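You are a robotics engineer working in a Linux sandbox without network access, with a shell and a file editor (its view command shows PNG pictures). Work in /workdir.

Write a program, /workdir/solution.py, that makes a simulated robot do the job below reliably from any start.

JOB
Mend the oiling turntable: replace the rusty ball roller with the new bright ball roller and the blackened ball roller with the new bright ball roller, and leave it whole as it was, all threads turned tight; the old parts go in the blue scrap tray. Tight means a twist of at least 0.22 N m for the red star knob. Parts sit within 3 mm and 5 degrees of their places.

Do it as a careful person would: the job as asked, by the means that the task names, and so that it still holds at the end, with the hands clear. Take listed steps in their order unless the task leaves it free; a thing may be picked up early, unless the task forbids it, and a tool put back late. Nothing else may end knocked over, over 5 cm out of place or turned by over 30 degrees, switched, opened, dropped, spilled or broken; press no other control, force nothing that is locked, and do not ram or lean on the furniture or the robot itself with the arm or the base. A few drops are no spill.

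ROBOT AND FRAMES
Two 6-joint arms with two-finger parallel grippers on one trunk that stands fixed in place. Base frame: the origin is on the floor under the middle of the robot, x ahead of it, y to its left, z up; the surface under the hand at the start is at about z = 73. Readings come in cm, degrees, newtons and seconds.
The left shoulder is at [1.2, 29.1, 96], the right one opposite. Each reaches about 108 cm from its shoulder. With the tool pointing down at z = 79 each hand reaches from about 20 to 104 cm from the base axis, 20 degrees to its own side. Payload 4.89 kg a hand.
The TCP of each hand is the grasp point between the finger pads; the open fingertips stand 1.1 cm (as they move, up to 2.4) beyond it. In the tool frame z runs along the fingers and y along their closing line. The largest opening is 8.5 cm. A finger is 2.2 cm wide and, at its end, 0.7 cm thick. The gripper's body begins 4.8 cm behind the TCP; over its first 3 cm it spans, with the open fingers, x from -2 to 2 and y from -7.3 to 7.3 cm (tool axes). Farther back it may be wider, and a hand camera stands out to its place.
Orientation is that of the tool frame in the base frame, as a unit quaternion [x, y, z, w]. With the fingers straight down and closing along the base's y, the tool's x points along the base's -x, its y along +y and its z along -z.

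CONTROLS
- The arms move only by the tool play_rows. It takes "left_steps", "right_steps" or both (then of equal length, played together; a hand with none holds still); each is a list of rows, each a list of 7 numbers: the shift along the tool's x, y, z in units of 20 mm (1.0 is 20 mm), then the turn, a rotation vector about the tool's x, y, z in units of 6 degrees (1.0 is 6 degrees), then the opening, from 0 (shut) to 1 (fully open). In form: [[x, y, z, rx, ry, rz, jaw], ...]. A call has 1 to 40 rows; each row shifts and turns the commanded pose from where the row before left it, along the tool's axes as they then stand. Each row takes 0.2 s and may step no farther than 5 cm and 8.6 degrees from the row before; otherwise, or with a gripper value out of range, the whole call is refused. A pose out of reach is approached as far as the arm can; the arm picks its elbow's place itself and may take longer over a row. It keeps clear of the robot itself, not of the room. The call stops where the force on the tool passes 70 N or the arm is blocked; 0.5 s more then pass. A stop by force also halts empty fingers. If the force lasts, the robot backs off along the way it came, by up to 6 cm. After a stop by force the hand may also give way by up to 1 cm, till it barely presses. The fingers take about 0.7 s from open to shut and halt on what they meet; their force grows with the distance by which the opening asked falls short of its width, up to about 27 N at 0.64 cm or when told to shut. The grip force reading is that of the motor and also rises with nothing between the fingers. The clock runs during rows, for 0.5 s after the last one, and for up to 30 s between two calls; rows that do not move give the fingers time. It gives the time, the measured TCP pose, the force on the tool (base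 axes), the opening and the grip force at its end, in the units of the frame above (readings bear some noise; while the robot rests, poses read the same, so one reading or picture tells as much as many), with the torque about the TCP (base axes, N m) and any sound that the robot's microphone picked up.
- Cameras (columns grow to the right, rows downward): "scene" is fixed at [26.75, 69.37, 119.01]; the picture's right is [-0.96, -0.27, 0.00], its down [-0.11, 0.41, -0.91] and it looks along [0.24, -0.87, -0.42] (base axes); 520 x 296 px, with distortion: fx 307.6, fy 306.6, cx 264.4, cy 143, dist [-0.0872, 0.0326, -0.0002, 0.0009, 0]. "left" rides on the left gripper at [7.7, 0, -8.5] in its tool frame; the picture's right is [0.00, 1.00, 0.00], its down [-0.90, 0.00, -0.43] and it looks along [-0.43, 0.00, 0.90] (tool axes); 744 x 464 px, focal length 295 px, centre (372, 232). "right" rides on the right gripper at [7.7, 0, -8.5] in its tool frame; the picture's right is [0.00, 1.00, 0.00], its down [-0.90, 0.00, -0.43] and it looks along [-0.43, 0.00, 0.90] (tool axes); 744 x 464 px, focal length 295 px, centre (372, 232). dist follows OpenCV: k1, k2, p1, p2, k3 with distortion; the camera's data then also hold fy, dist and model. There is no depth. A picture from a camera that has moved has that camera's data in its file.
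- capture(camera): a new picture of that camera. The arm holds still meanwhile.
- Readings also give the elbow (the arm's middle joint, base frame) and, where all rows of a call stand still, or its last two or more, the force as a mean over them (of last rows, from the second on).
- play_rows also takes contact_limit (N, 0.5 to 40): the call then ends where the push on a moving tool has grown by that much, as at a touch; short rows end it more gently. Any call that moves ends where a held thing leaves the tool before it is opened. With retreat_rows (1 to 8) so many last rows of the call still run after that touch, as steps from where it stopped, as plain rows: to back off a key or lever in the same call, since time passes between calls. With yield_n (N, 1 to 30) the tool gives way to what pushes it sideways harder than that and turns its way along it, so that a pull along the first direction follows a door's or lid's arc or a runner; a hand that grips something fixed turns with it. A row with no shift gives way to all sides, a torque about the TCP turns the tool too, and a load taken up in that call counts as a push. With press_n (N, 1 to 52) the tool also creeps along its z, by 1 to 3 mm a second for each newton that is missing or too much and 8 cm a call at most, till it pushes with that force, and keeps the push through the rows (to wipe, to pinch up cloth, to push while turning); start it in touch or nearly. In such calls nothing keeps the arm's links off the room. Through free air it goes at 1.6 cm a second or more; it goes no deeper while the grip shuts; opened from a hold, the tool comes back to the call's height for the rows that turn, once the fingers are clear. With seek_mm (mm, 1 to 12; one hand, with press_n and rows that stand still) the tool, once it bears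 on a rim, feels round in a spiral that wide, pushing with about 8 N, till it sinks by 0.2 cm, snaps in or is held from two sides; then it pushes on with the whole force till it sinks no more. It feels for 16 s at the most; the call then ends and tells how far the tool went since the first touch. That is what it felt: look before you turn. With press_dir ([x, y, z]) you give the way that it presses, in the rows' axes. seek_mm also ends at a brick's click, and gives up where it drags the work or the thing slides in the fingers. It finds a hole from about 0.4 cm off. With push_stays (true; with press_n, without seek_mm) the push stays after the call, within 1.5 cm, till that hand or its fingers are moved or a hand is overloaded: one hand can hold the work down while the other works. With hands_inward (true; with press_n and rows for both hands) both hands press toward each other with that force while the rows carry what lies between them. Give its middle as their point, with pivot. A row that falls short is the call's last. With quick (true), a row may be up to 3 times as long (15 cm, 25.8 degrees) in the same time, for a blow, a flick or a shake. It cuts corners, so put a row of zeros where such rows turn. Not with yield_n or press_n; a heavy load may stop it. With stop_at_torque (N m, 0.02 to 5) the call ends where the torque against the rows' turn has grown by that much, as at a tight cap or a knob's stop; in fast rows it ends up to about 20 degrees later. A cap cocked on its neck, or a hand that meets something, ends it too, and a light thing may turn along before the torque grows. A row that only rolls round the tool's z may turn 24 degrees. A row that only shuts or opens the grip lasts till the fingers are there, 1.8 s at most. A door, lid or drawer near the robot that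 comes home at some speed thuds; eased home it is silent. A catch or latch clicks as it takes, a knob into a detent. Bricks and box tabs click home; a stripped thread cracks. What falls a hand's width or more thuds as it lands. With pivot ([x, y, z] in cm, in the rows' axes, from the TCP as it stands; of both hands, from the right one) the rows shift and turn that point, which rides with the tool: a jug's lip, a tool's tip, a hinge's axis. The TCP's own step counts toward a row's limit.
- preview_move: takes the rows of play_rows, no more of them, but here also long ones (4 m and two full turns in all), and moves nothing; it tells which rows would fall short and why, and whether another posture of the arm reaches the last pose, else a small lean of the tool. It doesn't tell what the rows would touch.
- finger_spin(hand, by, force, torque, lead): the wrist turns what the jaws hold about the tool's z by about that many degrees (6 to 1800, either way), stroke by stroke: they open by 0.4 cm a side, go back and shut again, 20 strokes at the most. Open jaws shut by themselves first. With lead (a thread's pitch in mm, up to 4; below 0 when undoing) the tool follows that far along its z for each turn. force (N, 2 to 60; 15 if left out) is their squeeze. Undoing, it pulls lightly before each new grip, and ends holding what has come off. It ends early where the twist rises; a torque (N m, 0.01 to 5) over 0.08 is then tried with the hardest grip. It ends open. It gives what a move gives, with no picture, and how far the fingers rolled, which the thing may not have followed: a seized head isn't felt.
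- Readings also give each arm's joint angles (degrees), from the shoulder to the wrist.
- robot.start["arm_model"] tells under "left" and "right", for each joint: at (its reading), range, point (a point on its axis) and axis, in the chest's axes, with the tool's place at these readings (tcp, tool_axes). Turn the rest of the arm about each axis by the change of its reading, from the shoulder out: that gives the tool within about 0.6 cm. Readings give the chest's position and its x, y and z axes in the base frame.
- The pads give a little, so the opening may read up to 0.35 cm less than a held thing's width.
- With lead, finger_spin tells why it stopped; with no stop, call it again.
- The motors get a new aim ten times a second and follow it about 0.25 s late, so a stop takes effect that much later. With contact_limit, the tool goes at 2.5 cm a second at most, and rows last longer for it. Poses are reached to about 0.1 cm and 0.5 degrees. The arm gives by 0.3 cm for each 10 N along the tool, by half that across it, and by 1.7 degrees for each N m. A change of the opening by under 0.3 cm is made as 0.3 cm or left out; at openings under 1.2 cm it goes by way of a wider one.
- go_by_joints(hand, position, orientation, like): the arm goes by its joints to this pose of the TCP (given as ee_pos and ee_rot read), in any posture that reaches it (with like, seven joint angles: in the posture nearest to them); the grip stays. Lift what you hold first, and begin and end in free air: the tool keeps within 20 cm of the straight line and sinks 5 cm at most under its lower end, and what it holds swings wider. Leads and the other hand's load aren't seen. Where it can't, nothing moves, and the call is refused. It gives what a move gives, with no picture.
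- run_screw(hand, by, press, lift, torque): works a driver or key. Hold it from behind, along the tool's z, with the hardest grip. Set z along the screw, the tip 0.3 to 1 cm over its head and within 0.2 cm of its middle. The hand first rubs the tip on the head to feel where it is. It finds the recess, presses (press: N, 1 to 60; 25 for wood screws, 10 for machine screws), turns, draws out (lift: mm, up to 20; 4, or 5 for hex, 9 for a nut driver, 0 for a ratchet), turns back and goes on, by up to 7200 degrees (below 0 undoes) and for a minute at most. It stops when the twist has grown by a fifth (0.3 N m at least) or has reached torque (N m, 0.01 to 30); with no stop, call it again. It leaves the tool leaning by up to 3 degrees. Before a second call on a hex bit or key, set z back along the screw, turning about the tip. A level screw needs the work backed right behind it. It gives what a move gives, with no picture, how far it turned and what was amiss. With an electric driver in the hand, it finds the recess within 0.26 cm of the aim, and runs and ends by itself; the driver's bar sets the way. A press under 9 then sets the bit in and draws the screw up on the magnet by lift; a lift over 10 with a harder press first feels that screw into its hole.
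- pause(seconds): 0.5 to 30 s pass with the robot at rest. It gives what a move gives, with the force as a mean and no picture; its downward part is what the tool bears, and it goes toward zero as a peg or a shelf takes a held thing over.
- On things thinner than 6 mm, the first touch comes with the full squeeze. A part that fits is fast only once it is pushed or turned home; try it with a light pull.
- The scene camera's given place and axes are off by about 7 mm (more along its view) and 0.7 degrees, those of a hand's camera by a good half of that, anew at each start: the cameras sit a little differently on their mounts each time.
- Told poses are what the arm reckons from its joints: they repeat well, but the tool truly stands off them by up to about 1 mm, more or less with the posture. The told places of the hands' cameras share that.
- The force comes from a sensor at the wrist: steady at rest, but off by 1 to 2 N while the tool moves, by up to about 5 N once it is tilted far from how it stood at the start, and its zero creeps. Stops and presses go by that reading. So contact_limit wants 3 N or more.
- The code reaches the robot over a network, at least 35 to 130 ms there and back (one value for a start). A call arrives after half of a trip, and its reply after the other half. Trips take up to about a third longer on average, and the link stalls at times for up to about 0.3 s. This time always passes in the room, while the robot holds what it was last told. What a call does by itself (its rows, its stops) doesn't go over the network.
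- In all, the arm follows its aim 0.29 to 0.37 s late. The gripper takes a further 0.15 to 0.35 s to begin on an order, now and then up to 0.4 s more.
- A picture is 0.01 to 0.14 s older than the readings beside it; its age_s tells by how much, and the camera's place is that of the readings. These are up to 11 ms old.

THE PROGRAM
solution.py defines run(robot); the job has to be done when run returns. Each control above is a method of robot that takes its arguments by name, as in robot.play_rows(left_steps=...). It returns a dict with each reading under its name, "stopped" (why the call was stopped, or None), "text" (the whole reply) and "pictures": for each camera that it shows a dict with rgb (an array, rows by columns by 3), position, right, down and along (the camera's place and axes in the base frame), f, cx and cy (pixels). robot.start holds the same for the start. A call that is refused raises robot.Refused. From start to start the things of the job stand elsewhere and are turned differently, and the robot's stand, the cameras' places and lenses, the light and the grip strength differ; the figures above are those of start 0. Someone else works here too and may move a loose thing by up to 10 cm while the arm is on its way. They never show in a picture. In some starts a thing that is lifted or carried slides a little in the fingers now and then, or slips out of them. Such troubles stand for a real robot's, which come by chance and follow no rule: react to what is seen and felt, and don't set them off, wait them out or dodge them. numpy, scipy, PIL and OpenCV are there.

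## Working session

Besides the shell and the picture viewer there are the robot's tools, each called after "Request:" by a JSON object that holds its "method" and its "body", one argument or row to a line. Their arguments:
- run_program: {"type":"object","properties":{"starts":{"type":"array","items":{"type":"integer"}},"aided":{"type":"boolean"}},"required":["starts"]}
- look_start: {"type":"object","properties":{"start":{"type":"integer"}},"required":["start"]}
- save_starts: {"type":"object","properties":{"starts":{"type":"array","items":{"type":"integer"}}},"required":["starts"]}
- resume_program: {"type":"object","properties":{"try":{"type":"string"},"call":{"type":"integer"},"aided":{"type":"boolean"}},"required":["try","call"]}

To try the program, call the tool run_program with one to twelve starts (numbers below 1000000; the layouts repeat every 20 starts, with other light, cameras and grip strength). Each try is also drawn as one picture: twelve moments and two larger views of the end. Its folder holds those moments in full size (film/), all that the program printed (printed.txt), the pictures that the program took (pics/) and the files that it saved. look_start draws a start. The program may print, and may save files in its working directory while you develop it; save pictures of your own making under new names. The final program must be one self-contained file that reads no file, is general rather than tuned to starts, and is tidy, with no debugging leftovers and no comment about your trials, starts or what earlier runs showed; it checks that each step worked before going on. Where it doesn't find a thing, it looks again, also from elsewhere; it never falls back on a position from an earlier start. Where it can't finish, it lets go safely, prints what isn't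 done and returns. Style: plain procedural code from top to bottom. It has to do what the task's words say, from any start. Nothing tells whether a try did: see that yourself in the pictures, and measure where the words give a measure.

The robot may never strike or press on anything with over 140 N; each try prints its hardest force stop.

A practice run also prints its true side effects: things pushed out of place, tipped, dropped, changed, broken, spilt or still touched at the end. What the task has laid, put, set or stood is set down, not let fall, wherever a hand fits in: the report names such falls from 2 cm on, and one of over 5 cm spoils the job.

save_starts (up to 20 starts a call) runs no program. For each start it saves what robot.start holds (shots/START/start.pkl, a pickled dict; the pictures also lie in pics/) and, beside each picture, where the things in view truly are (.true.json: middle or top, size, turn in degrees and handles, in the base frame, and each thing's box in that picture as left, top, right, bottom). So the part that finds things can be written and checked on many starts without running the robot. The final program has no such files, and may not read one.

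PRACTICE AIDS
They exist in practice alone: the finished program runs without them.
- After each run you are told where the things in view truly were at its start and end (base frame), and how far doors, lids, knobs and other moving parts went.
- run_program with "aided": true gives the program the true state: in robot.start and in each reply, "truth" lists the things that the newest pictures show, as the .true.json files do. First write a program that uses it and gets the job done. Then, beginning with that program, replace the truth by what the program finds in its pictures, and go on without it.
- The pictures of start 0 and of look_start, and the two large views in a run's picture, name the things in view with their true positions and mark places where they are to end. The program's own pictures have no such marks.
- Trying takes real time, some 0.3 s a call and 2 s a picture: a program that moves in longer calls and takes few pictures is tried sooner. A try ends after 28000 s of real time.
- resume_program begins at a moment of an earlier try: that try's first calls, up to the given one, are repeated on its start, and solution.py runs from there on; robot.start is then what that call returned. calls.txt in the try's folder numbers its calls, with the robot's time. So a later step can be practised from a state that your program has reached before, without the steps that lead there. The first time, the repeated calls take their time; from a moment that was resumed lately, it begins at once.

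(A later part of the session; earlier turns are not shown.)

```bash
cd /workdir; ls; wc -l src/*.py; cat dev/build.sh; cat src/a_head.py src/b_motion.py
```

```text
dev
pics
runs
shots
solution.py
src
src_v1
src_v2
start0
  102 src/a_head.py
  147 src/b_motion.py
  169 src/c_vision.py
  197 src/d_map.py
  276 src/e_find.py
  106 src/e_roller.py
  204 src/f_handle.py
  269 src/g_steps.py
   29 src/z_run.py
 1499 total
#!/bin/bash
# build.sh [final]
cd /workdir/src
if [ "$1" = final ]; then cat [a-z]_*.py | grep -v '# dev$' | python3 -c "
import sys,re
s=sys.stdin.read(); s=re.sub(r'\n{4,}','\n\n\n',s); sys.stdout.write(s)" > ../solution.py; else cat [a-z]_*.py > ../solution.py; fi
cd ..; python3 -c "import solution" && wc -l solution.py; python3 -m pyflakes solution.py 2>/dev/null
exit 0
"""Mend the oiling turntable with the left hand.

Knob, washer and disc (with its bush) are parked on the bench, the two worn rollers are
exchanged, and the turntable is built up again. Lengths are in cm and angles in degrees.
A part's place is the middle of its underside, with its height counted from the bench.
"""
from types import SimpleNamespace

import cv2
import numpy as np
from scipy import ndimage
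from scipy.optimize import least_squares
from scipy.spatial.transform import Rotation

UP = np.array([0, 0, 1.0])
DOWN = np.diag([-1.0, 1.0, -1.0])
CAMERA = np.array([7.69, 0.0, -8.47])
CAMERA_AXES = np.array([[0, -0.9024, -0.4309], [1, 0, 0], [0, -0.4309, 0.9024]])
ARM_FOOT = np.array([6.0, 42.0])
FULL_GAP = 8.5
YAWS = range(-170, 101, 10)
PITCH_RANGE = (-60, 33)  # positive is toward the camera's side
CLEAR = 15.5  # the empty hand passes over everything at this height

# Colours as (brightness, red over blue, green over both) against the grey of the bench.
COLOURS = {'steel': (0.15, -0.03, 0.0), 'rust': (-0.45, 0.73, -0.1), 'soot': (-0.75, 0.16, 0.02),
           'wood': (-0.1, 0.42, 0.05), 'red': (-0.3, 1.05, -0.55), 'blue': (-0.5, -0.95, 0.03),
           'yellow': (-0.05, 1.25, 0.38), 'green': (-0.55, -0.25, 0.35)}

# rings: round edges as (radius, height); face: a band of one colour as (inner, outer radius, height);
# grip: the TCP's height over the part's underside; width: what the fingers close on.
ROLLER = dict(rings=[(1.4, 2.22), (0.71, 2.45)], face=(0.8, 1.3, 2.35), radius=1.4, top=2.8, grip=3.75, width=2.78)
PARTS = {name: SimpleNamespace(**part) for name, part in {
    'knob': dict(rings=[(0.43, 2.1)], face=(0.6, 1.5, 2.1), colour='red', radius=2.1, top=2.1, grip=2.65, width=3.9),
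    'washer': dict(rings=[(1.68, 0.4), (0.457, 0.4)], face=(0.6, 1.5, 0.4), colour='steel', radius=1.7, top=0.4,
                   grip=2.2, width=3.38),
    'disc': dict(rings=[(9.5, 1.14), (2.2, 2.56)], face=(3.0, 6.0, 1.2), colour='wood', radius=9.5, top=1.2,
                 grip=3.5, width=4.4),
    'rusty roller': dict(ROLLER, colour='rust'),
    'blackened roller': dict(ROLLER, colour='soot'),
    'first new roller': dict(ROLLER, colour='steel'),
    'second new roller': dict(ROLLER, colour='steel')}.items()}
BASE_RINGS = [(10.0, 2.63), (0.305, 9.2)]
POCKET_RINGS = [(1.16, 1.2)]
BUSH_RINGS = [(1.3, 5.2), (0.45, 5.2)]
POCKET_CIRCLE = 6.82
FLANGE = 1.71  # the middle of a roller's flange, over its foot
SEAT = {'roller': 1.5, 'bush': 2.7, 'disc': 4.3, 'washer': 7.9, 'knob': 8.3}
STUD_TOP = 9.2
THREAD = 0.125
TIGHT = 0.22

CELL = 0.4
MAP_X, MAP_Y = np.arange(12, 84, CELL), np.arange(-62, 58, CELL)
CELLS = np.stack(np.meshgrid(MAP_X, MAP_Y, indexing='ij'), -1)
LEVELS = np.r_[0:13, 14:22:2]
UNSEEN, WALL = 28.0, 80.0


class Mishap(Exception):
    """A step went wrong in a way that a new look and another try may mend."""


class Unfinished(Exception):
    """The job cannot go on."""


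import time  # dev
T0 = time.time()  # dev
def log(job, *words):  # dev
    with open('log.txt', 'a') as f:  # dev
        print('%6.1f' % job.last['clock'], '#%d' % getattr(job, 'calls', 0), *[np.round(w, 2) if isinstance(w, (float, np.ndarray)) else w for w in words], file=f)  # dev
def true(job, name):  # dev
    key = {'first new roller': 'bright', 'second new roller': 'bright', 'rusty roller': 'rusty', 'blackened roller': 'blackened'}.get(name, name)  # dev
    found = [t for t in getattr(job, 'truth', None) or [] if key in t['name'] and 'centre' in t]  # dev
    ref = job.places[name][:2] if name in job.places and name != getattr(job.held, 'name', None) else tcp(job)[:2]  # dev
    found.sort(key=lambda t: np.hypot(*(np.array(t['centre'][:2]) - ref)))  # dev
    return 'T %s y%s t%s' % (found[0]['centre'], found[0].get('yaw'), found[0].get('tilt')) if found else 'T -'  # dev
def true_offset(job, view):  # dev
    key = {'first new roller': 'bright', 'second new roller': 'bright', 'rusty roller': 'rusty', 'blackened roller': 'blackened'}.get(job.held.name, job.held.name)  # dev
    found = sorted([t for t in getattr(job, 'truth', None) or [] if key in t['name'] and 'centre' in t], key=lambda t: np.linalg.norm(np.array(t['centre']) - view.position))  # dev
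    half = {'knob': 1.05, 'washer': 0.2, 'disc': 3.5}.get(key, 1.4)  # dev
    return 'T %s t%s' % ((view.axes.T @ (np.array(found[0]['centre']) - [0, 0, half] - view.position) + CAMERA).round(2), found[0].get('tilt')) if found else 'T -'  # dev
def feel(job):  # dev
    r = job.last  # dev
    return 'p %s F %s Tz %s gap %s gf %s J7 %s %s' % (tcp(job).round(2), r['left_force'], r['left_torque'][2], gap(job), r['left_gripper_force'], wrist(job), (r['stopped'] or '')[:70])  # dev
np.set_printoptions(suppress=True)  # dev
DROPS = {'rusty roller': [1], 'first new roller': [1], 'blackened roller': [0], 'second new roller': [1]}  # dev
def dev_drop(job, goal, height):  # dev
    name = job.held.name  # dev
    if hasattr(job.held, 'dropped') or not DROPS.get(name) or not job.held.upright: return  # dev
    job.held.dropped = True  # dev
    if not DROPS[name].pop(0): return  # dev
    if not hasattr(job, 'rng'): job.rng = np.random.default_rng(int(abs(job.mount[0]) * 1e6))  # dev
    u = job.rng.random(6)  # dev
    if u[1] < 0.6: go(job, np.r_[tcp(job)[:2], tcp(job)[2] + (0.35 + 0.65 * u[0]) * (height - tcp(job)[2])], 1.5)  # dev
    else: rise(job, height); go(job, np.r_[tcp(job)[:2] + u[0] * (goal[:2] - tcp(job)[:2]), tcp(job)[2]], 2.0)  # dev
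    tilted = Rotation.from_rotvec(np.radians(8 + 17 * u[2]) * np.sign(u[3] - 0.5) * axes(job)[:, 1]).as_matrix() @ axes(job)  # dev
    rows = line_rows(tcp(job), axes(job), tcp(job), tilted, 1.5) + [np.zeros(6)]  # dev
    log(job, 'DROPPING', name, u[:4], feel(job))  # dev
    job.last = job.robot.play_rows(left_steps=with_jaw(rows, 0) + with_jaw([np.zeros(6)] * 3, PARTS[name].width + 0.6)); job.calls += 1  # dev
    move(job, tcp(job) + [0, 0, 1])  # dev

# ---------------------------------------------------------------- moving the hand

def hand_axes(yaw, pitch=0.0):
    return Rotation.from_euler('ZY', [yaw, -pitch], degrees=True).as_matrix() @ DOWN


def tcp(job):
    return np.array(job.last['left_ee_pos'], float) - [0, 0, job.bench]


def axes(job):
    return Rotation.from_quat(job.last['left_ee_rot']).as_matrix()


def gap(job):
    return job.last['left_finger_gap']


def wrist(job):
    return job.last['left_joint angles'][-1]


def heading(job):
    """The hand's yaw, counted on past a half turn as the wrist joint is."""
    side = axes(job)[:, 1]
    yaw = np.degrees(np.arctan2(-side[0], side[1]))
    return yaw + 360 * round((wrist(job) - job.last['left_joint angles'][0] - yaw) / 360)


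def fingertip(opening):
    """How far the fingertips stand beyond the TCP."""
    return 1.08 + 5.7 * (np.sqrt(1 - (opening / 11.4 - 0.087) ** 2) - 0.753)


def with_jaw(rows, opening):
    return [[*map(float, row), float(opening / FULL_GAP)] for row in rows]


def play(job, rows, **options):
    """Play rows at the present opening. Returns whether they were stopped; notices a lost part."""
    for first in range(0, len(rows), 40):
        job.last = job.robot.play_rows(left_steps=with_jaw(rows[first:first + 40], job.opening), **options)
        job.calls += 1  # dev
        if 'microphone' in job.last['text'] or 'sound' in job.last['text']: log(job, 'SOUND', [l for l in job.last['text'].split('\n') if 'microphone' in l or 'sound' in l])  # dev
        if job.last['stopped'] and 'as was asked' not in job.last['stopped'] and 'amount asked' not in job.last['stopped']: log(job, 'STOP', job.last['stopped'], feel(job))  # dev
        if job.held and (gap(job) < PARTS[job.held.name].width - 1.0 or 'left the tool' in (job.last['stopped'] or '')):
            name, job.held = job.held.name, None
            job.places[name] = np.r_[tcp(job)[:2], 0]
            raise Mishap(f'the {name} left the fingers')
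        if job.last['stopped']:
            return True
    return False


def line_rows(start, start_axes, goal, goal_axes, step, swing=8):
    turn = Rotation.from_matrix(start_axes.T @ goal_axes).as_rotvec()
    count = int(np.ceil(max(1, np.linalg.norm(goal - start) / step, np.degrees(np.linalg.norm(turn)) / swing)))
    shift = start_axes.T @ (goal - start) / count / 2
    return [np.r_[Rotation.from_rotvec(-turn * i / count).apply(shift), np.degrees(turn) / count / 6]
            for i in range(count)]


def move(job, goal, step=4.0, **options):
    """Take the TCP along a straight line into the aimed attitude. Returns whether it arrived."""
    goal = np.array(goal, float)
    rows = line_rows(tcp(job), axes(job), goal, hand_axes(job.yaw, job.pitch), step)
    if np.linalg.norm(rows[-1][:3]) > 0.5 and not options:
        rows.append(np.zeros(6))
    return not play(job, rows, **options) and np.linalg.norm(tcp(job) - goal) < 0.6


def go(job, goal, step=4.0):
    """Get to a place or raise. A held part is lowered only so fast that a touch stops it."""
    sinking = job.held and goal[2] < tcp(job)[2] - 0.5
    if (sinking or not move(job, goal, step)) and not move(job, goal, 0.5, contact_limit=5):
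        log(job, 'SHORT', np.array(goal), job.last['text'].replace('\n', ' | ')[:900])  # dev
        raise Mishap('the hand did not get where it was sent')


def settle(job, goal, within=0.06):
    """Correct the hand's place until it is right to a fraction of a millimetre."""
    for _ in range(6):
        go(job, goal, 1.5)
        if np.linalg.norm((tcp(job) - goal)[:2]) < within:
            break


def lower(job, goal, force=4.0, step=0.4):
    """Go down gently until something is touched; returns how far above the goal that was."""
    move(job, goal, step, contact_limit=force)
    return tcp(job)[2] - goal[2]


def roll(job, by, advance=0.0, **options):
    """Turn about the fingers' axis, clockwise as seen from above."""
    count = int(np.ceil(abs(by) / 24))
    stopped = play(job, [[0, 0, advance / count / 2, 0, 0, by / count / 6]] * count, **options)
    job.yaw = heading(job)
    return stopped


def turn_to(job, yaw, pitch=0.0):
    """Aim at a new attitude. A wide turn is made on the spot, the rest with the next move."""
    if abs(heading(job) - yaw) > 30:
        if abs(job.pitch) > 3:
            job.pitch = 0.0
            move(job, tcp(job))
        roll(job, heading(job) - yaw)
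    job.yaw, job.pitch = yaw, pitch


def rise(job, height=CLEAR):
    if tcp(job)[2] < height - 0.3:
        go(job, np.r_[tcp(job)[:2], height], 1.5 if job.held else 3.0)


def set_opening(job, opening):
    if opening > 0:
        job.held = None
    if opening != job.opening:
        job.opening = opening
        play(job, [np.zeros(6)])


def within_reach(job, goal, yaw, pitch):
    """Whether the hand can turn to this attitude where it is, go over the goal and come down on it."""
    here, level, aimed = tcp(job), hand_axes(yaw), hand_axes(yaw, pitch)
    above = np.r_[goal[:2], max(goal[2], min(here[2], CLEAR))]
    rows = line_rows(here, axes(job), here, hand_axes(heading(job)), 400, 180)
    rows.append([0, 0, 0, 0, 0, (heading(job) - yaw) / 6])
    rows += line_rows(here, level, above, aimed, 400, 180) + line_rows(above, aimed, goal, aimed, 400, 180)
    job.calls += 1  # dev
    return 'every row is in reach' in job.robot.preview_move(left_steps=with_jaw(rows, job.opening))['text']


def park_right_hand(job):
    """Stand the idle arm upright, with its shoulder turned away from the bench."""
    here = np.array(job.last['right_ee_pos'], float)
    frame = Rotation.from_quat(job.last['right_ee_rot']).as_matrix()
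    above, parked = np.array([55.0, -35.0, 125.0]), np.array([34.0, -20.0, 145.0])
    rows = line_rows(here, frame, above, frame, 4) + line_rows(above, frame, parked, frame, 4)
    job.last = job.robot.play_rows(right_steps=with_jaw(rows, FULL_GAP))
    job.calls += 1  # dev
    if np.linalg.norm(job.last['right_ee_pos'] - parked) > 5:
        raise Unfinished('the right arm did not get out of the way')
```

```bash
cd /workdir; cat src/c_vision.py src/d_map.py
```

```text
# ---------------------------------------------------------------- pictures, colours and round edges

def look(job):
    reply = job.robot.capture(camera='left')
    job.truth = reply.get('truth'); job.calls += 1  # dev
    picture = reply['pictures']['left']
    frame = np.column_stack([picture['right'], picture['down'], picture['along']])
    return SimpleNamespace(
        image=cv2.GaussianBlur(picture['rgb'].astype(np.float32), (0, 0), 0.6),
        position=np.array(picture['position']), f=picture['f'], middle=np.array([picture['cx'], picture['cy']]),
        frame=frame, axes=frame @ CAMERA_AXES.T, gap=gap(job))


def in_hand(job, view, offsets):
    """Where points that ride with the tool were when this picture was taken."""
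    return view.position - [0, 0, job.bench] + (offsets - CAMERA) @ view.axes.T


def project(job, view, points):
    """Pixels of points, allowing for the camera's true shift and turn from its told pose."""
    told = (points + [0, 0, job.bench] - view.position) @ view.frame
    seen = (told - job.mount[:3]) @ Rotation.from_rotvec(job.mount[3:]).as_matrix()
    return view.middle + view.f * seen[..., :2] / np.maximum(seen[..., 2:], 0.1)


def sample(image, pixels, border=cv2.BORDER_REPLICATE):
    return cv2.remap(image.astype(np.float32, copy=False), pixels.astype(np.float32), None, cv2.INTER_CUBIC,
                     borderMode=border)


def plane(xs, ys, height):
    return np.stack(np.meshgrid(xs, ys, [height], indexing='ij'), -1)[:, :, 0]


def circle(angles, centre, radius, lean=np.eye(3)):
    return centre + radius * np.stack([np.cos(angles), np.sin(angles), 0 * angles], -1) @ lean.T


def unhidden(job, view):
    """The pixels that the hand itself does not cover."""
    half, tip = view.gap / 2, fingertip(view.gap)
    finger = [(half - 0.2, tip + 0.2), (half + 1.0, tip + 0.2), (half - 0.2, tip - 4), (half + 2.0, tip - 4)]
    link = [(half + 0.2, tip - 3.8), (half + 2.2, tip - 3.6), (7.0, -6.8), (1.5, -8)]
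    blocks = [[(x, side * y, z) for x in (-wide, wide) for y, z in outline]
              for side in (-1, 1) for wide, outline in ((1.3, finger), (1.7, link))]
    blocks.append([(x, y, z) for x in (-2, 2.2) for y in (-4, 4) for z in (-5.6, -8)])
    hand = np.zeros(view.image.shape[:2], np.uint8)
    for block in blocks:
        corners = project(job, view, in_hand(job, view, np.array(block)))
        cv2.fillConvexPoly(hand, cv2.convexHull(np.clip(corners, -3000, 3000).astype(np.int32)), 1)
    return ~ndimage.binary_dilation(hand, iterations=4)


def in_sight(job, view, points):
    return sample(unhidden(job, view), project(job, view, points), cv2.BORDER_CONSTANT) > 0.5


def tints(image):
    """Brightness and two colour differences, all as logarithms."""
    red, green, blue = np.moveaxis(np.log(np.maximum(image, 0) + 12.0), -1, 0)
    return np.stack([(red + green + blue) / 3, red - blue, green - (red + blue) / 2], -1)


def colour_mask(job, image, colour):
    """Where an image is nearer to this colour than to any other."""
    seen = (tints(image) - job.grey).astype(np.float32)
    apart = {name: ((seen - np.float32(tint)) ** 2) @ np.float32([0.25, 1, 4]) for name, tint in COLOURS.items()}
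    return apart[colour] <= np.minimum.reduce(list(apart.values()))


def shows(job, view, points, colour):
    return colour_mask(job, sample(view.image, project(job, view, points)), colour)


def ring_map(job, view, xs, ys, radius, height):
    """For each place on a level, how well the picture's edges follow a circle round it (up to 1)."""
    cell = xs[1] - xs[0]
    pad = int(radius / cell) + 3
    wider = [v[0] + cell * np.arange(-pad, len(v) + pad) for v in (xs, ys)]
    level = sample(view.image, project(job, view, plane(*wider, height)))
    gx, gy = cv2.Sobel(level, -1, 0, 1) / 8, cv2.Sobel(level, -1, 1, 0) / 8
    xx, yy, xy = (gx * gx).sum(2), (gy * gy).sum(2), (gx * gy).sum(2)
    strength = xx + yy + (60 * cell) ** 2
    dx, dy = np.mgrid[-pad:pad + 1, -pad:pad + 1] * cell
    weight = np.exp(-0.5 * ((np.hypot(dx, dy) - radius) / (0.6 * cell)) ** 2)
    weight, angle = weight / weight.sum(), 2 * np.arctan2(dy, dx)
    score = (cv2.filter2D((xx - yy) / strength, -1, weight * np.cos(angle))
             + cv2.filter2D(2 * xy / strength, -1, weight * np.sin(angle)))
    return score[pad:-pad, pad:-pad]


def rings_map(job, view, xs, ys, rings, foot):
    return np.mean([ring_map(job, view, xs, ys, radius, foot + height) for radius, height in rings], 0)


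def best_rings(job, views, rings, near, span, cell, feet=None):
    """The place near a point that best shows these rings, and its score."""
    xs, ys = (v + np.arange(-span, span, cell) for v in near[:2])
    feet = [near[2]] if feet is None else feet
    score = np.array([np.mean([rings_map(job, view, xs, ys, rings, foot) for view in views], 0) for foot in feet])
    k, i, j = np.unravel_index(score.argmax(), score.shape)
    return np.array([xs[i], ys[j], feet[k]]), score[k, i, j]


def ring_edges(job, view, ring, reach):
    """The strongest edges within reach pixels of a circle: their angles, pixels and normals."""
    angles = np.linspace(0, 2 * np.pi, 120 if ring[1] > 3 else 40, endpoint=False)
    pixels = project(job, view, circle(angles, *ring))
    along = project(job, view, circle(angles + 1e-3, *ring)) - pixels
    normals = along[:, ::-1] * [1, -1] / np.linalg.norm(along, axis=1)[:, None]
    offsets = np.arange(-reach, reach + 0.01, 0.25)
    outer, inner = (sample(view.image, pixels[:, None] + (offsets[:, None] + half) * normals[:, None])
                    for half in (0.5, -0.5))
    slope = np.linalg.norm(outer - inner, axis=2)
    peak, row = slope.argmax(1), np.arange(len(angles))
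    good = (peak > 0) & (peak < len(offsets) - 1) & (slope.max(1) > 5)
    good &= ((pixels > 4) & (pixels < np.array(view.image.shape[1::-1]) - 5)).all(1)
    peak = np.clip(peak, 1, len(offsets) - 2)
    before, at, after = (slope[row, peak + k] for k in (-1, 0, 1))
    offset = offsets[peak] + 0.25 * np.clip((before - after) / (2 * (before - 2 * at + after) - 1e-6), -1, 1)
    return angles[good], (pixels + offset[:, None] * normals)[good], normals[good]


def soften(errors, scale):
    """Errors as a least-squares fit should count them: those far beyond the scale hardly pull."""
    return np.sign(errors) * np.sqrt(np.log1p((errors / scale) ** 2))


def fit_edges(views, model, guess, spreads, reaches):
    """Adjust the numbers of a model, which gives a camera and circles, until the circles lie on edges.

    Returns the numbers and the share of the circles' outline that agrees with them.
    """
    numbers = guess
    for reach in reaches:
        camera, rings = model(numbers)
        edges = [[ring_edges(camera, view, ring, min(reach, 2.5 + ring[1])) for ring in rings] for view in views]

        def errors(trial):
            camera, rings = model(trial)
            return np.concatenate([
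                soften(((project(camera, view, circle(angles, *ring)) - pixels) * normals).sum(1), 0.4)
                for view, found in zip(views, edges) for ring, (angles, pixels, normals) in zip(rings, found)])

        numbers = least_squares(lambda trial: np.r_[errors(trial), (trial - guess) / spreads], numbers).x
    outline = len(views) * sum(120 if ring[1] > 3 else 40 for ring in rings)
    return numbers, np.sum(abs(errors(numbers)) < 1.2) / outline


def fit_rings(job, views, rings, foot, height_spread=1e-3, lean=0.0, lean_spread=1e-3):
    """Refine a round part's place, and its lean about the hand's closing line."""
    def model(numbers):
        turned = Rotation.from_rotvec(np.radians(numbers[3]) * views[-1].axes[:, 1]).as_matrix()
        return job, [(numbers[:3] + height * turned[:, 2], radius, turned) for radius, height in rings]

    numbers, share = fit_edges(views, model, np.r_[foot, lean], np.array([1, 1, height_spread, lean_spread]), (3, 2, 1.25))
    return numbers[:3], numbers[3], share


def measure(job, views, rings, near, span=0.8):
    """The exact place of rings that are expected near a point and at its height."""
    foot, score = best_rings(job, views, rings, near, span, 0.06 if span < 1.5 else 0.12)
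    foot, _, share = fit_rings(job, views, rings, foot)
    log(job, '   measure', rings[0], foot, 'moved', foot - near, 'score', float(score), 'share', float(share))  # dev
    if score < 0.2:
        raise Mishap('a part is not where it was last seen')
    return foot


# ---------------------------------------------------------------- what stands on the bench

def bare_bench(job, view):
    """The pixels that show the bare grey bench (the widest smooth patch of that colour), and its tint."""
    smooth = cv2.GaussianBlur(view.image, (0, 0), 0.9)
    tint = tints(smooth)
    light = np.ascontiguousarray(tint[..., 0])
    slope = np.hypot(cv2.Sobel(light, -1, 1, 0), cv2.Sobel(light, -1, 0, 1)) / 8
    seen = unhidden(job, view)
    usual = np.zeros(3)
    for spread in (0.25, 0.1, 0.06):
        off = np.linalg.norm((tint - usual) * [0, 1, 2], axis=2)
        grey = seen & (slope < 0.028) & (off < spread) & (light > 4.3)
        if grey.sum() < 3000:
            return np.zeros_like(seen), np.full(3, np.nan)
        usual = np.median(tint[grey], 0)
    slack = np.clip((255 - smooth.max(2)) / 30, 0.3, 1)  # contrast fades where the picture is nearly white
    weakest = np.argmin([usual[1] / 2, usual[2], -usual[1] / 2])
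    bench = np.exp([usual[1] / 2, usual[2], -usual[1] / 2])
    expected = tints(np.minimum((smooth[..., [weakest]] + 12) * bench / bench[weakest] - 12, 255))
    alike = seen & (np.linalg.norm((tint - expected) * [0, 1, 2], axis=2) < 0.13 * slack) & (light > usual[0] - 0.8)
    labels, _ = ndimage.label(ndimage.binary_opening(alike & (slope < 0.028 * slack), iterations=2))
    bare = labels == 1 + np.bincount(labels.ravel(), minlength=2)[1:].argmax()
    bare = ndimage.binary_dilation(bare, iterations=5, mask=alike & (slope < 0.06 * slack))
    holes, count = ndimage.label(~bare)
    specks = (np.bincount(holes.ravel()) < 120) & (ndimage.maximum(slope / slack, holes, np.arange(count + 1)) < 0.08)
    return bare | specks[holes], usual


def distances(place):
    return np.linalg.norm(CELLS - place[:2], axis=2)


def map_value(values, points):
    return ndimage.map_coordinates(values, ((points[:, :2] - CELLS[0, 0]) / CELL).T, order=0, mode='nearest')


def cones(job, foot):
    angles = np.radians(job.cone_angle + np.array([0, 120, 240]))
    return circle(angles, foot, 7.5)


def tray_offsets(job, points):
    """How far points lie from the tray's middle, along its length and across it."""
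    return abs((points[..., :2] - job.tray.middle) @ job.tray.axes)


def map_bench(job, views):
    """How high things may stand in each cell: the lowest level there through which bare bench is seen."""
    job.heights = np.full(CELLS.shape[:2], UNSEEN)
    for view in views:
        bare, _ = bare_bench(job, view)
        for level in LEVELS:
            free = sample(bare, project(job, view, plane(MAP_X, MAP_Y, level)), cv2.BORDER_CONSTANT) > 0.6
            job.heights[free & (job.heights > level)] = level
    job.heights[:np.argmax((job.heights == 0).sum(1) > 120)] = 0.5  # nothing stands before the bench's front edge
    job.heights[distances(job.stud) < 10.6] = 0
    job.heights[(tray_offsets(job, CELLS) < [7.3, 5.8]).all(2)] = 0
    for name, foot in job.places.items():
        reach, under = (3.6, 1.8) if 0.3 < foot[2] < 1 else (PARTS[name].radius + 0.6, 0)
        near = distances(foot) < reach
        job.heights[near] = np.minimum(job.heights[near], under)
    labels, _ = ndimage.label(job.heights > 0)
    slender = (np.bincount(labels.ravel())[labels] * CELL ** 2 < 10) & (job.heights >= 4) & (distances(job.stud) > 13)
    job.heights[slender] = np.maximum(job.heights[slender], 12)  # the top of a slender thing is easily missed
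    job.heights[-1] = WALL


def obstacles(job, without=None):
    """The map with the things of the job standing where they were last seen."""
    posts = [(job.stud, 10.0, 2.7), (job.stud, 0.7, STUD_TOP)]
    for name, foot in job.places.items():
        if name != without:
            posts.append((foot, PARTS[name].radius, foot[2] + PARTS[name].top))
        if name == 'disc' and not (job.held and job.held.name == name):
            posts += [(cone, radius, foot[2] + top) for cone in cones(job, foot) for radius, top in ((1.4, 4), (0.8, 7))]
            posts += [] if name == without else [(foot, 2.2, foot[2] + (2.7 if foot[2] > 3 else 5.2))]
    heights = job.heights.copy()
    offsets = tray_offsets(job, CELLS)
    heights[(offsets < [6.7, 5.2]).all(2)] = 3.0
    heights[(offsets < [6.0, 4.5]).all(2)] = 0.4
    for place, radius, top in posts:
        heights = np.maximum(heights, top * (distances(place) <= radius + CELL / 2))
    return heights


def ground(job, name):
    """How high the ground is at least. Of a low thing the map tells no more than that it is there."""
    heights = ndimage.minimum_filter(np.where(job.heights > 1, 1.8, obstacles(job, name)), 7)
    return np.where(job.heights < 7, heights, job.heights)


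def bare_round(job, name, reserved=None):
    """How much bare bench there is all round each cell in which the hand could stand a part."""
    bare = obstacles(job, name) == 0
    if reserved is not None:
        bare &= distances(reserved) > PARTS['disc'].radius + 0.5
    handy = (abs(distances(ARM_FOOT) - 59.5) < 25.5) & (CELLS[..., 0] > 28) & (CELLS[..., 0] < job.stud[0] + 14)
    return handy * ndimage.distance_transform_edt(np.pad(bare, 1))[1:-1, 1:-1] * CELL


def free_spot(job, name, room, reserved=None):
    """The spot nearest to the turntable with about this much bare bench all round it."""
    free = bare_round(job, name, reserved)
    cost = distances(job.stud) + 12 * np.maximum(room - free, 0) + 200 * np.maximum(PARTS[name].radius + 1.2 - free, 0)
    best = np.unravel_index(cost.argmin(), cost.shape)
    log(job, 'spot', name, CELLS[best], 'free', float(free[best]))  # dev
    if free[best] < PARTS[name].radius - 0.2:
        raise Unfinished(f'there is no room on the bench for the {name}')
    return np.r_[CELLS[best], 0]


def hand_outline(opening):
    """Points on the underside of the hand, in the tool's frame."""
    half, tip = opening / 2, fingertip(opening)
    side = [(1.1, half + 0.8, tip), (0, half + 0.8, tip), (1.1, half, tip), (1.2, half + 1.3, tip - 2),
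            (1.3, half + 2, tip - 3.5), (1.7, half / 2 + 4.2, -3.2), (2, 6.3 + 0.12 * opening, -4.8),
            (0, 6.3 + 0.12 * opening, -4.8), (2, 2, -4.8), (3.8, 3.8, -7)]
    camera = [(x, y, -6.3) for x in (6, 9.5) for y in (-2.2, 0, 2.2)]
    return np.array([(a * x, b * y, z) for x, y, z in side for a in (-1, 1) for b in (-1, 1)] + camera)


def arm_bearing(places):
    """The direction, in radians, in which the arm stretches when its wrist is over these places."""
    x, y = np.moveaxis(places[..., :2] - ARM_FOOT, -1, 0)
    return np.arctan2(y, x) + np.arcsin(13.4 / np.maximum(np.hypot(x, y), 13.4))


def wrist_outline(hands, along):
    """For some places of the TCP and one direction of the fingers, points under the wrist and its housings."""
    middle = hands - 24.2 * along
    left = circle(arm_bearing(middle) + np.pi / 2, 0, 1)
    back = np.cross(left, along)
    back /= np.linalg.norm(back, axis=1, keepdims=True)
    centres = [hands - far * along for far in (12, 16, 20, 24.2)]
    centres += [middle + 5 * back] + [middle + 10 * back + aside * left for aside in (0, 5, 10, 15)]
    angles = np.arange(8) * np.pi / 4
    bowl = np.vstack([circle(angles, -5.0 * UP, 2.5), circle(angles, -2.5 * UP, 4.8)])
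    return np.concatenate([centre[:, None] + bowl * (1.0 if k < 3 else 1.25) for k, centre in enumerate(centres)], 1)


def all_round(pitches, liked=0.0):
    return [(yaw, pitch, 0.002 * abs(yaw - liked) + 0.1 * abs(pitch - pitches[0])) for pitch in pitches for yaw in YAWS]


def choose_attitude(job, name, points, offset, attitudes, enough=2.0):
    """Of some points and some (yaw, pitch, dislike), the pair in reach that gives the open hand most room.

    The hand is to bring the place at offset, in the tool's frame, to the point. Returns the point, yaw and pitch.
    """
    heights, points = obstacles(job, name), np.atleast_2d(points)
    levels = np.unique(heights)
    room_over = CELL * np.array([ndimage.distance_transform_edt(heights <= level) for level in levels[:-1]])
    options = []
    for yaw, pitch, dislike in attitudes:
        frame = hand_axes(yaw, pitch)
        hands = points - frame @ offset
        outline = hands[:, None] + hand_outline(PARTS[name].width + 1.6) @ frame.T
        if abs(pitch) > 20:
            under_wrist = wrist_outline(hands, frame[:, 2])
            outline = np.concatenate([outline, under_wrist], 1)
            dislike = dislike + 9 * (under_wrist[..., 2].min(1) < 0)
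        x, y, z = np.moveaxis(outline, -1, 0)
        where = [np.searchsorted(levels[1:-1], z - 0.1), (x - MAP_X[0]) / CELL, (y - MAP_Y[0]) / CELL]
        room = np.minimum(ndimage.map_coordinates(room_over, where, order=1, mode='nearest'), enough)
        dislike = dislike + sum(abs(yaw - other) < 25 for other in job.blocked_yaws)
        merit = room.min(1) + 0.4 * room.mean(1) - dislike - 0.01 * np.linalg.norm(points - tcp(job), axis=1)
        if abs(yaw - np.degrees(arm_bearing(hands[merit.argmax()]))) < 165:
            options.append((merit.max(), room[merit.argmax()].min(), merit.argmax(), yaw, pitch))
    for _, room, best, yaw, pitch in sorted(options, reverse=True):
        if abs(pitch) > 20 and room < 0.5:
            continue
        if within_reach(job, points[best] - hand_axes(yaw, pitch) @ offset, yaw, pitch):
            log(job, 'attitude', name, points[best], float(yaw), float(pitch), 'room', float(room))  # dev
            return points[best], yaw, pitch
    raise Unfinished(f'the hand cannot reach the place of the {name}')


def carry(job, goal):
    """Take the held part over a place, no higher than it takes to pass over what is in the way."""
    part = PARTS[job.held.name]
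    start, way = tcp(job)[:2], goal[:2] - tcp(job)[:2]
    along = np.clip((CELLS - start) @ way / max(way @ way, 1e-6), 0, 1)
    aside = np.linalg.norm(CELLS - start - along[..., None] * way, axis=2)
    heights = np.clip(obstacles(job, job.held.name), 4.3, 11.5)
    hang = job.held.offset[2] + (1.65 if job.held.name == 'disc' else 0)
    height = 1.0 + max(heights[aside < reach].max() + under
                       for reach, under in ((max(part.radius + 0.5, 3.8), hang), (7.5, -1.5), (10.5, -6.0)))
    dev_drop(job, goal, height)  # dev
    rise(job, height)
    swing = np.angle(complex(*(start - ARM_FOOT)) / complex(*(goal[:2] - ARM_FOOT)), deg=True)
    excess = wrist(job) + 1.3 * swing - np.clip(wrist(job) + 1.3 * swing, -165, 165)
    turn_to(job, job.yaw - excess, job.pitch)
    go(job, np.r_[goal[:2], max(height, tcp(job)[2])], 2.0)
    log(job, 'carried', job.held.name, feel(job))  # dev
```

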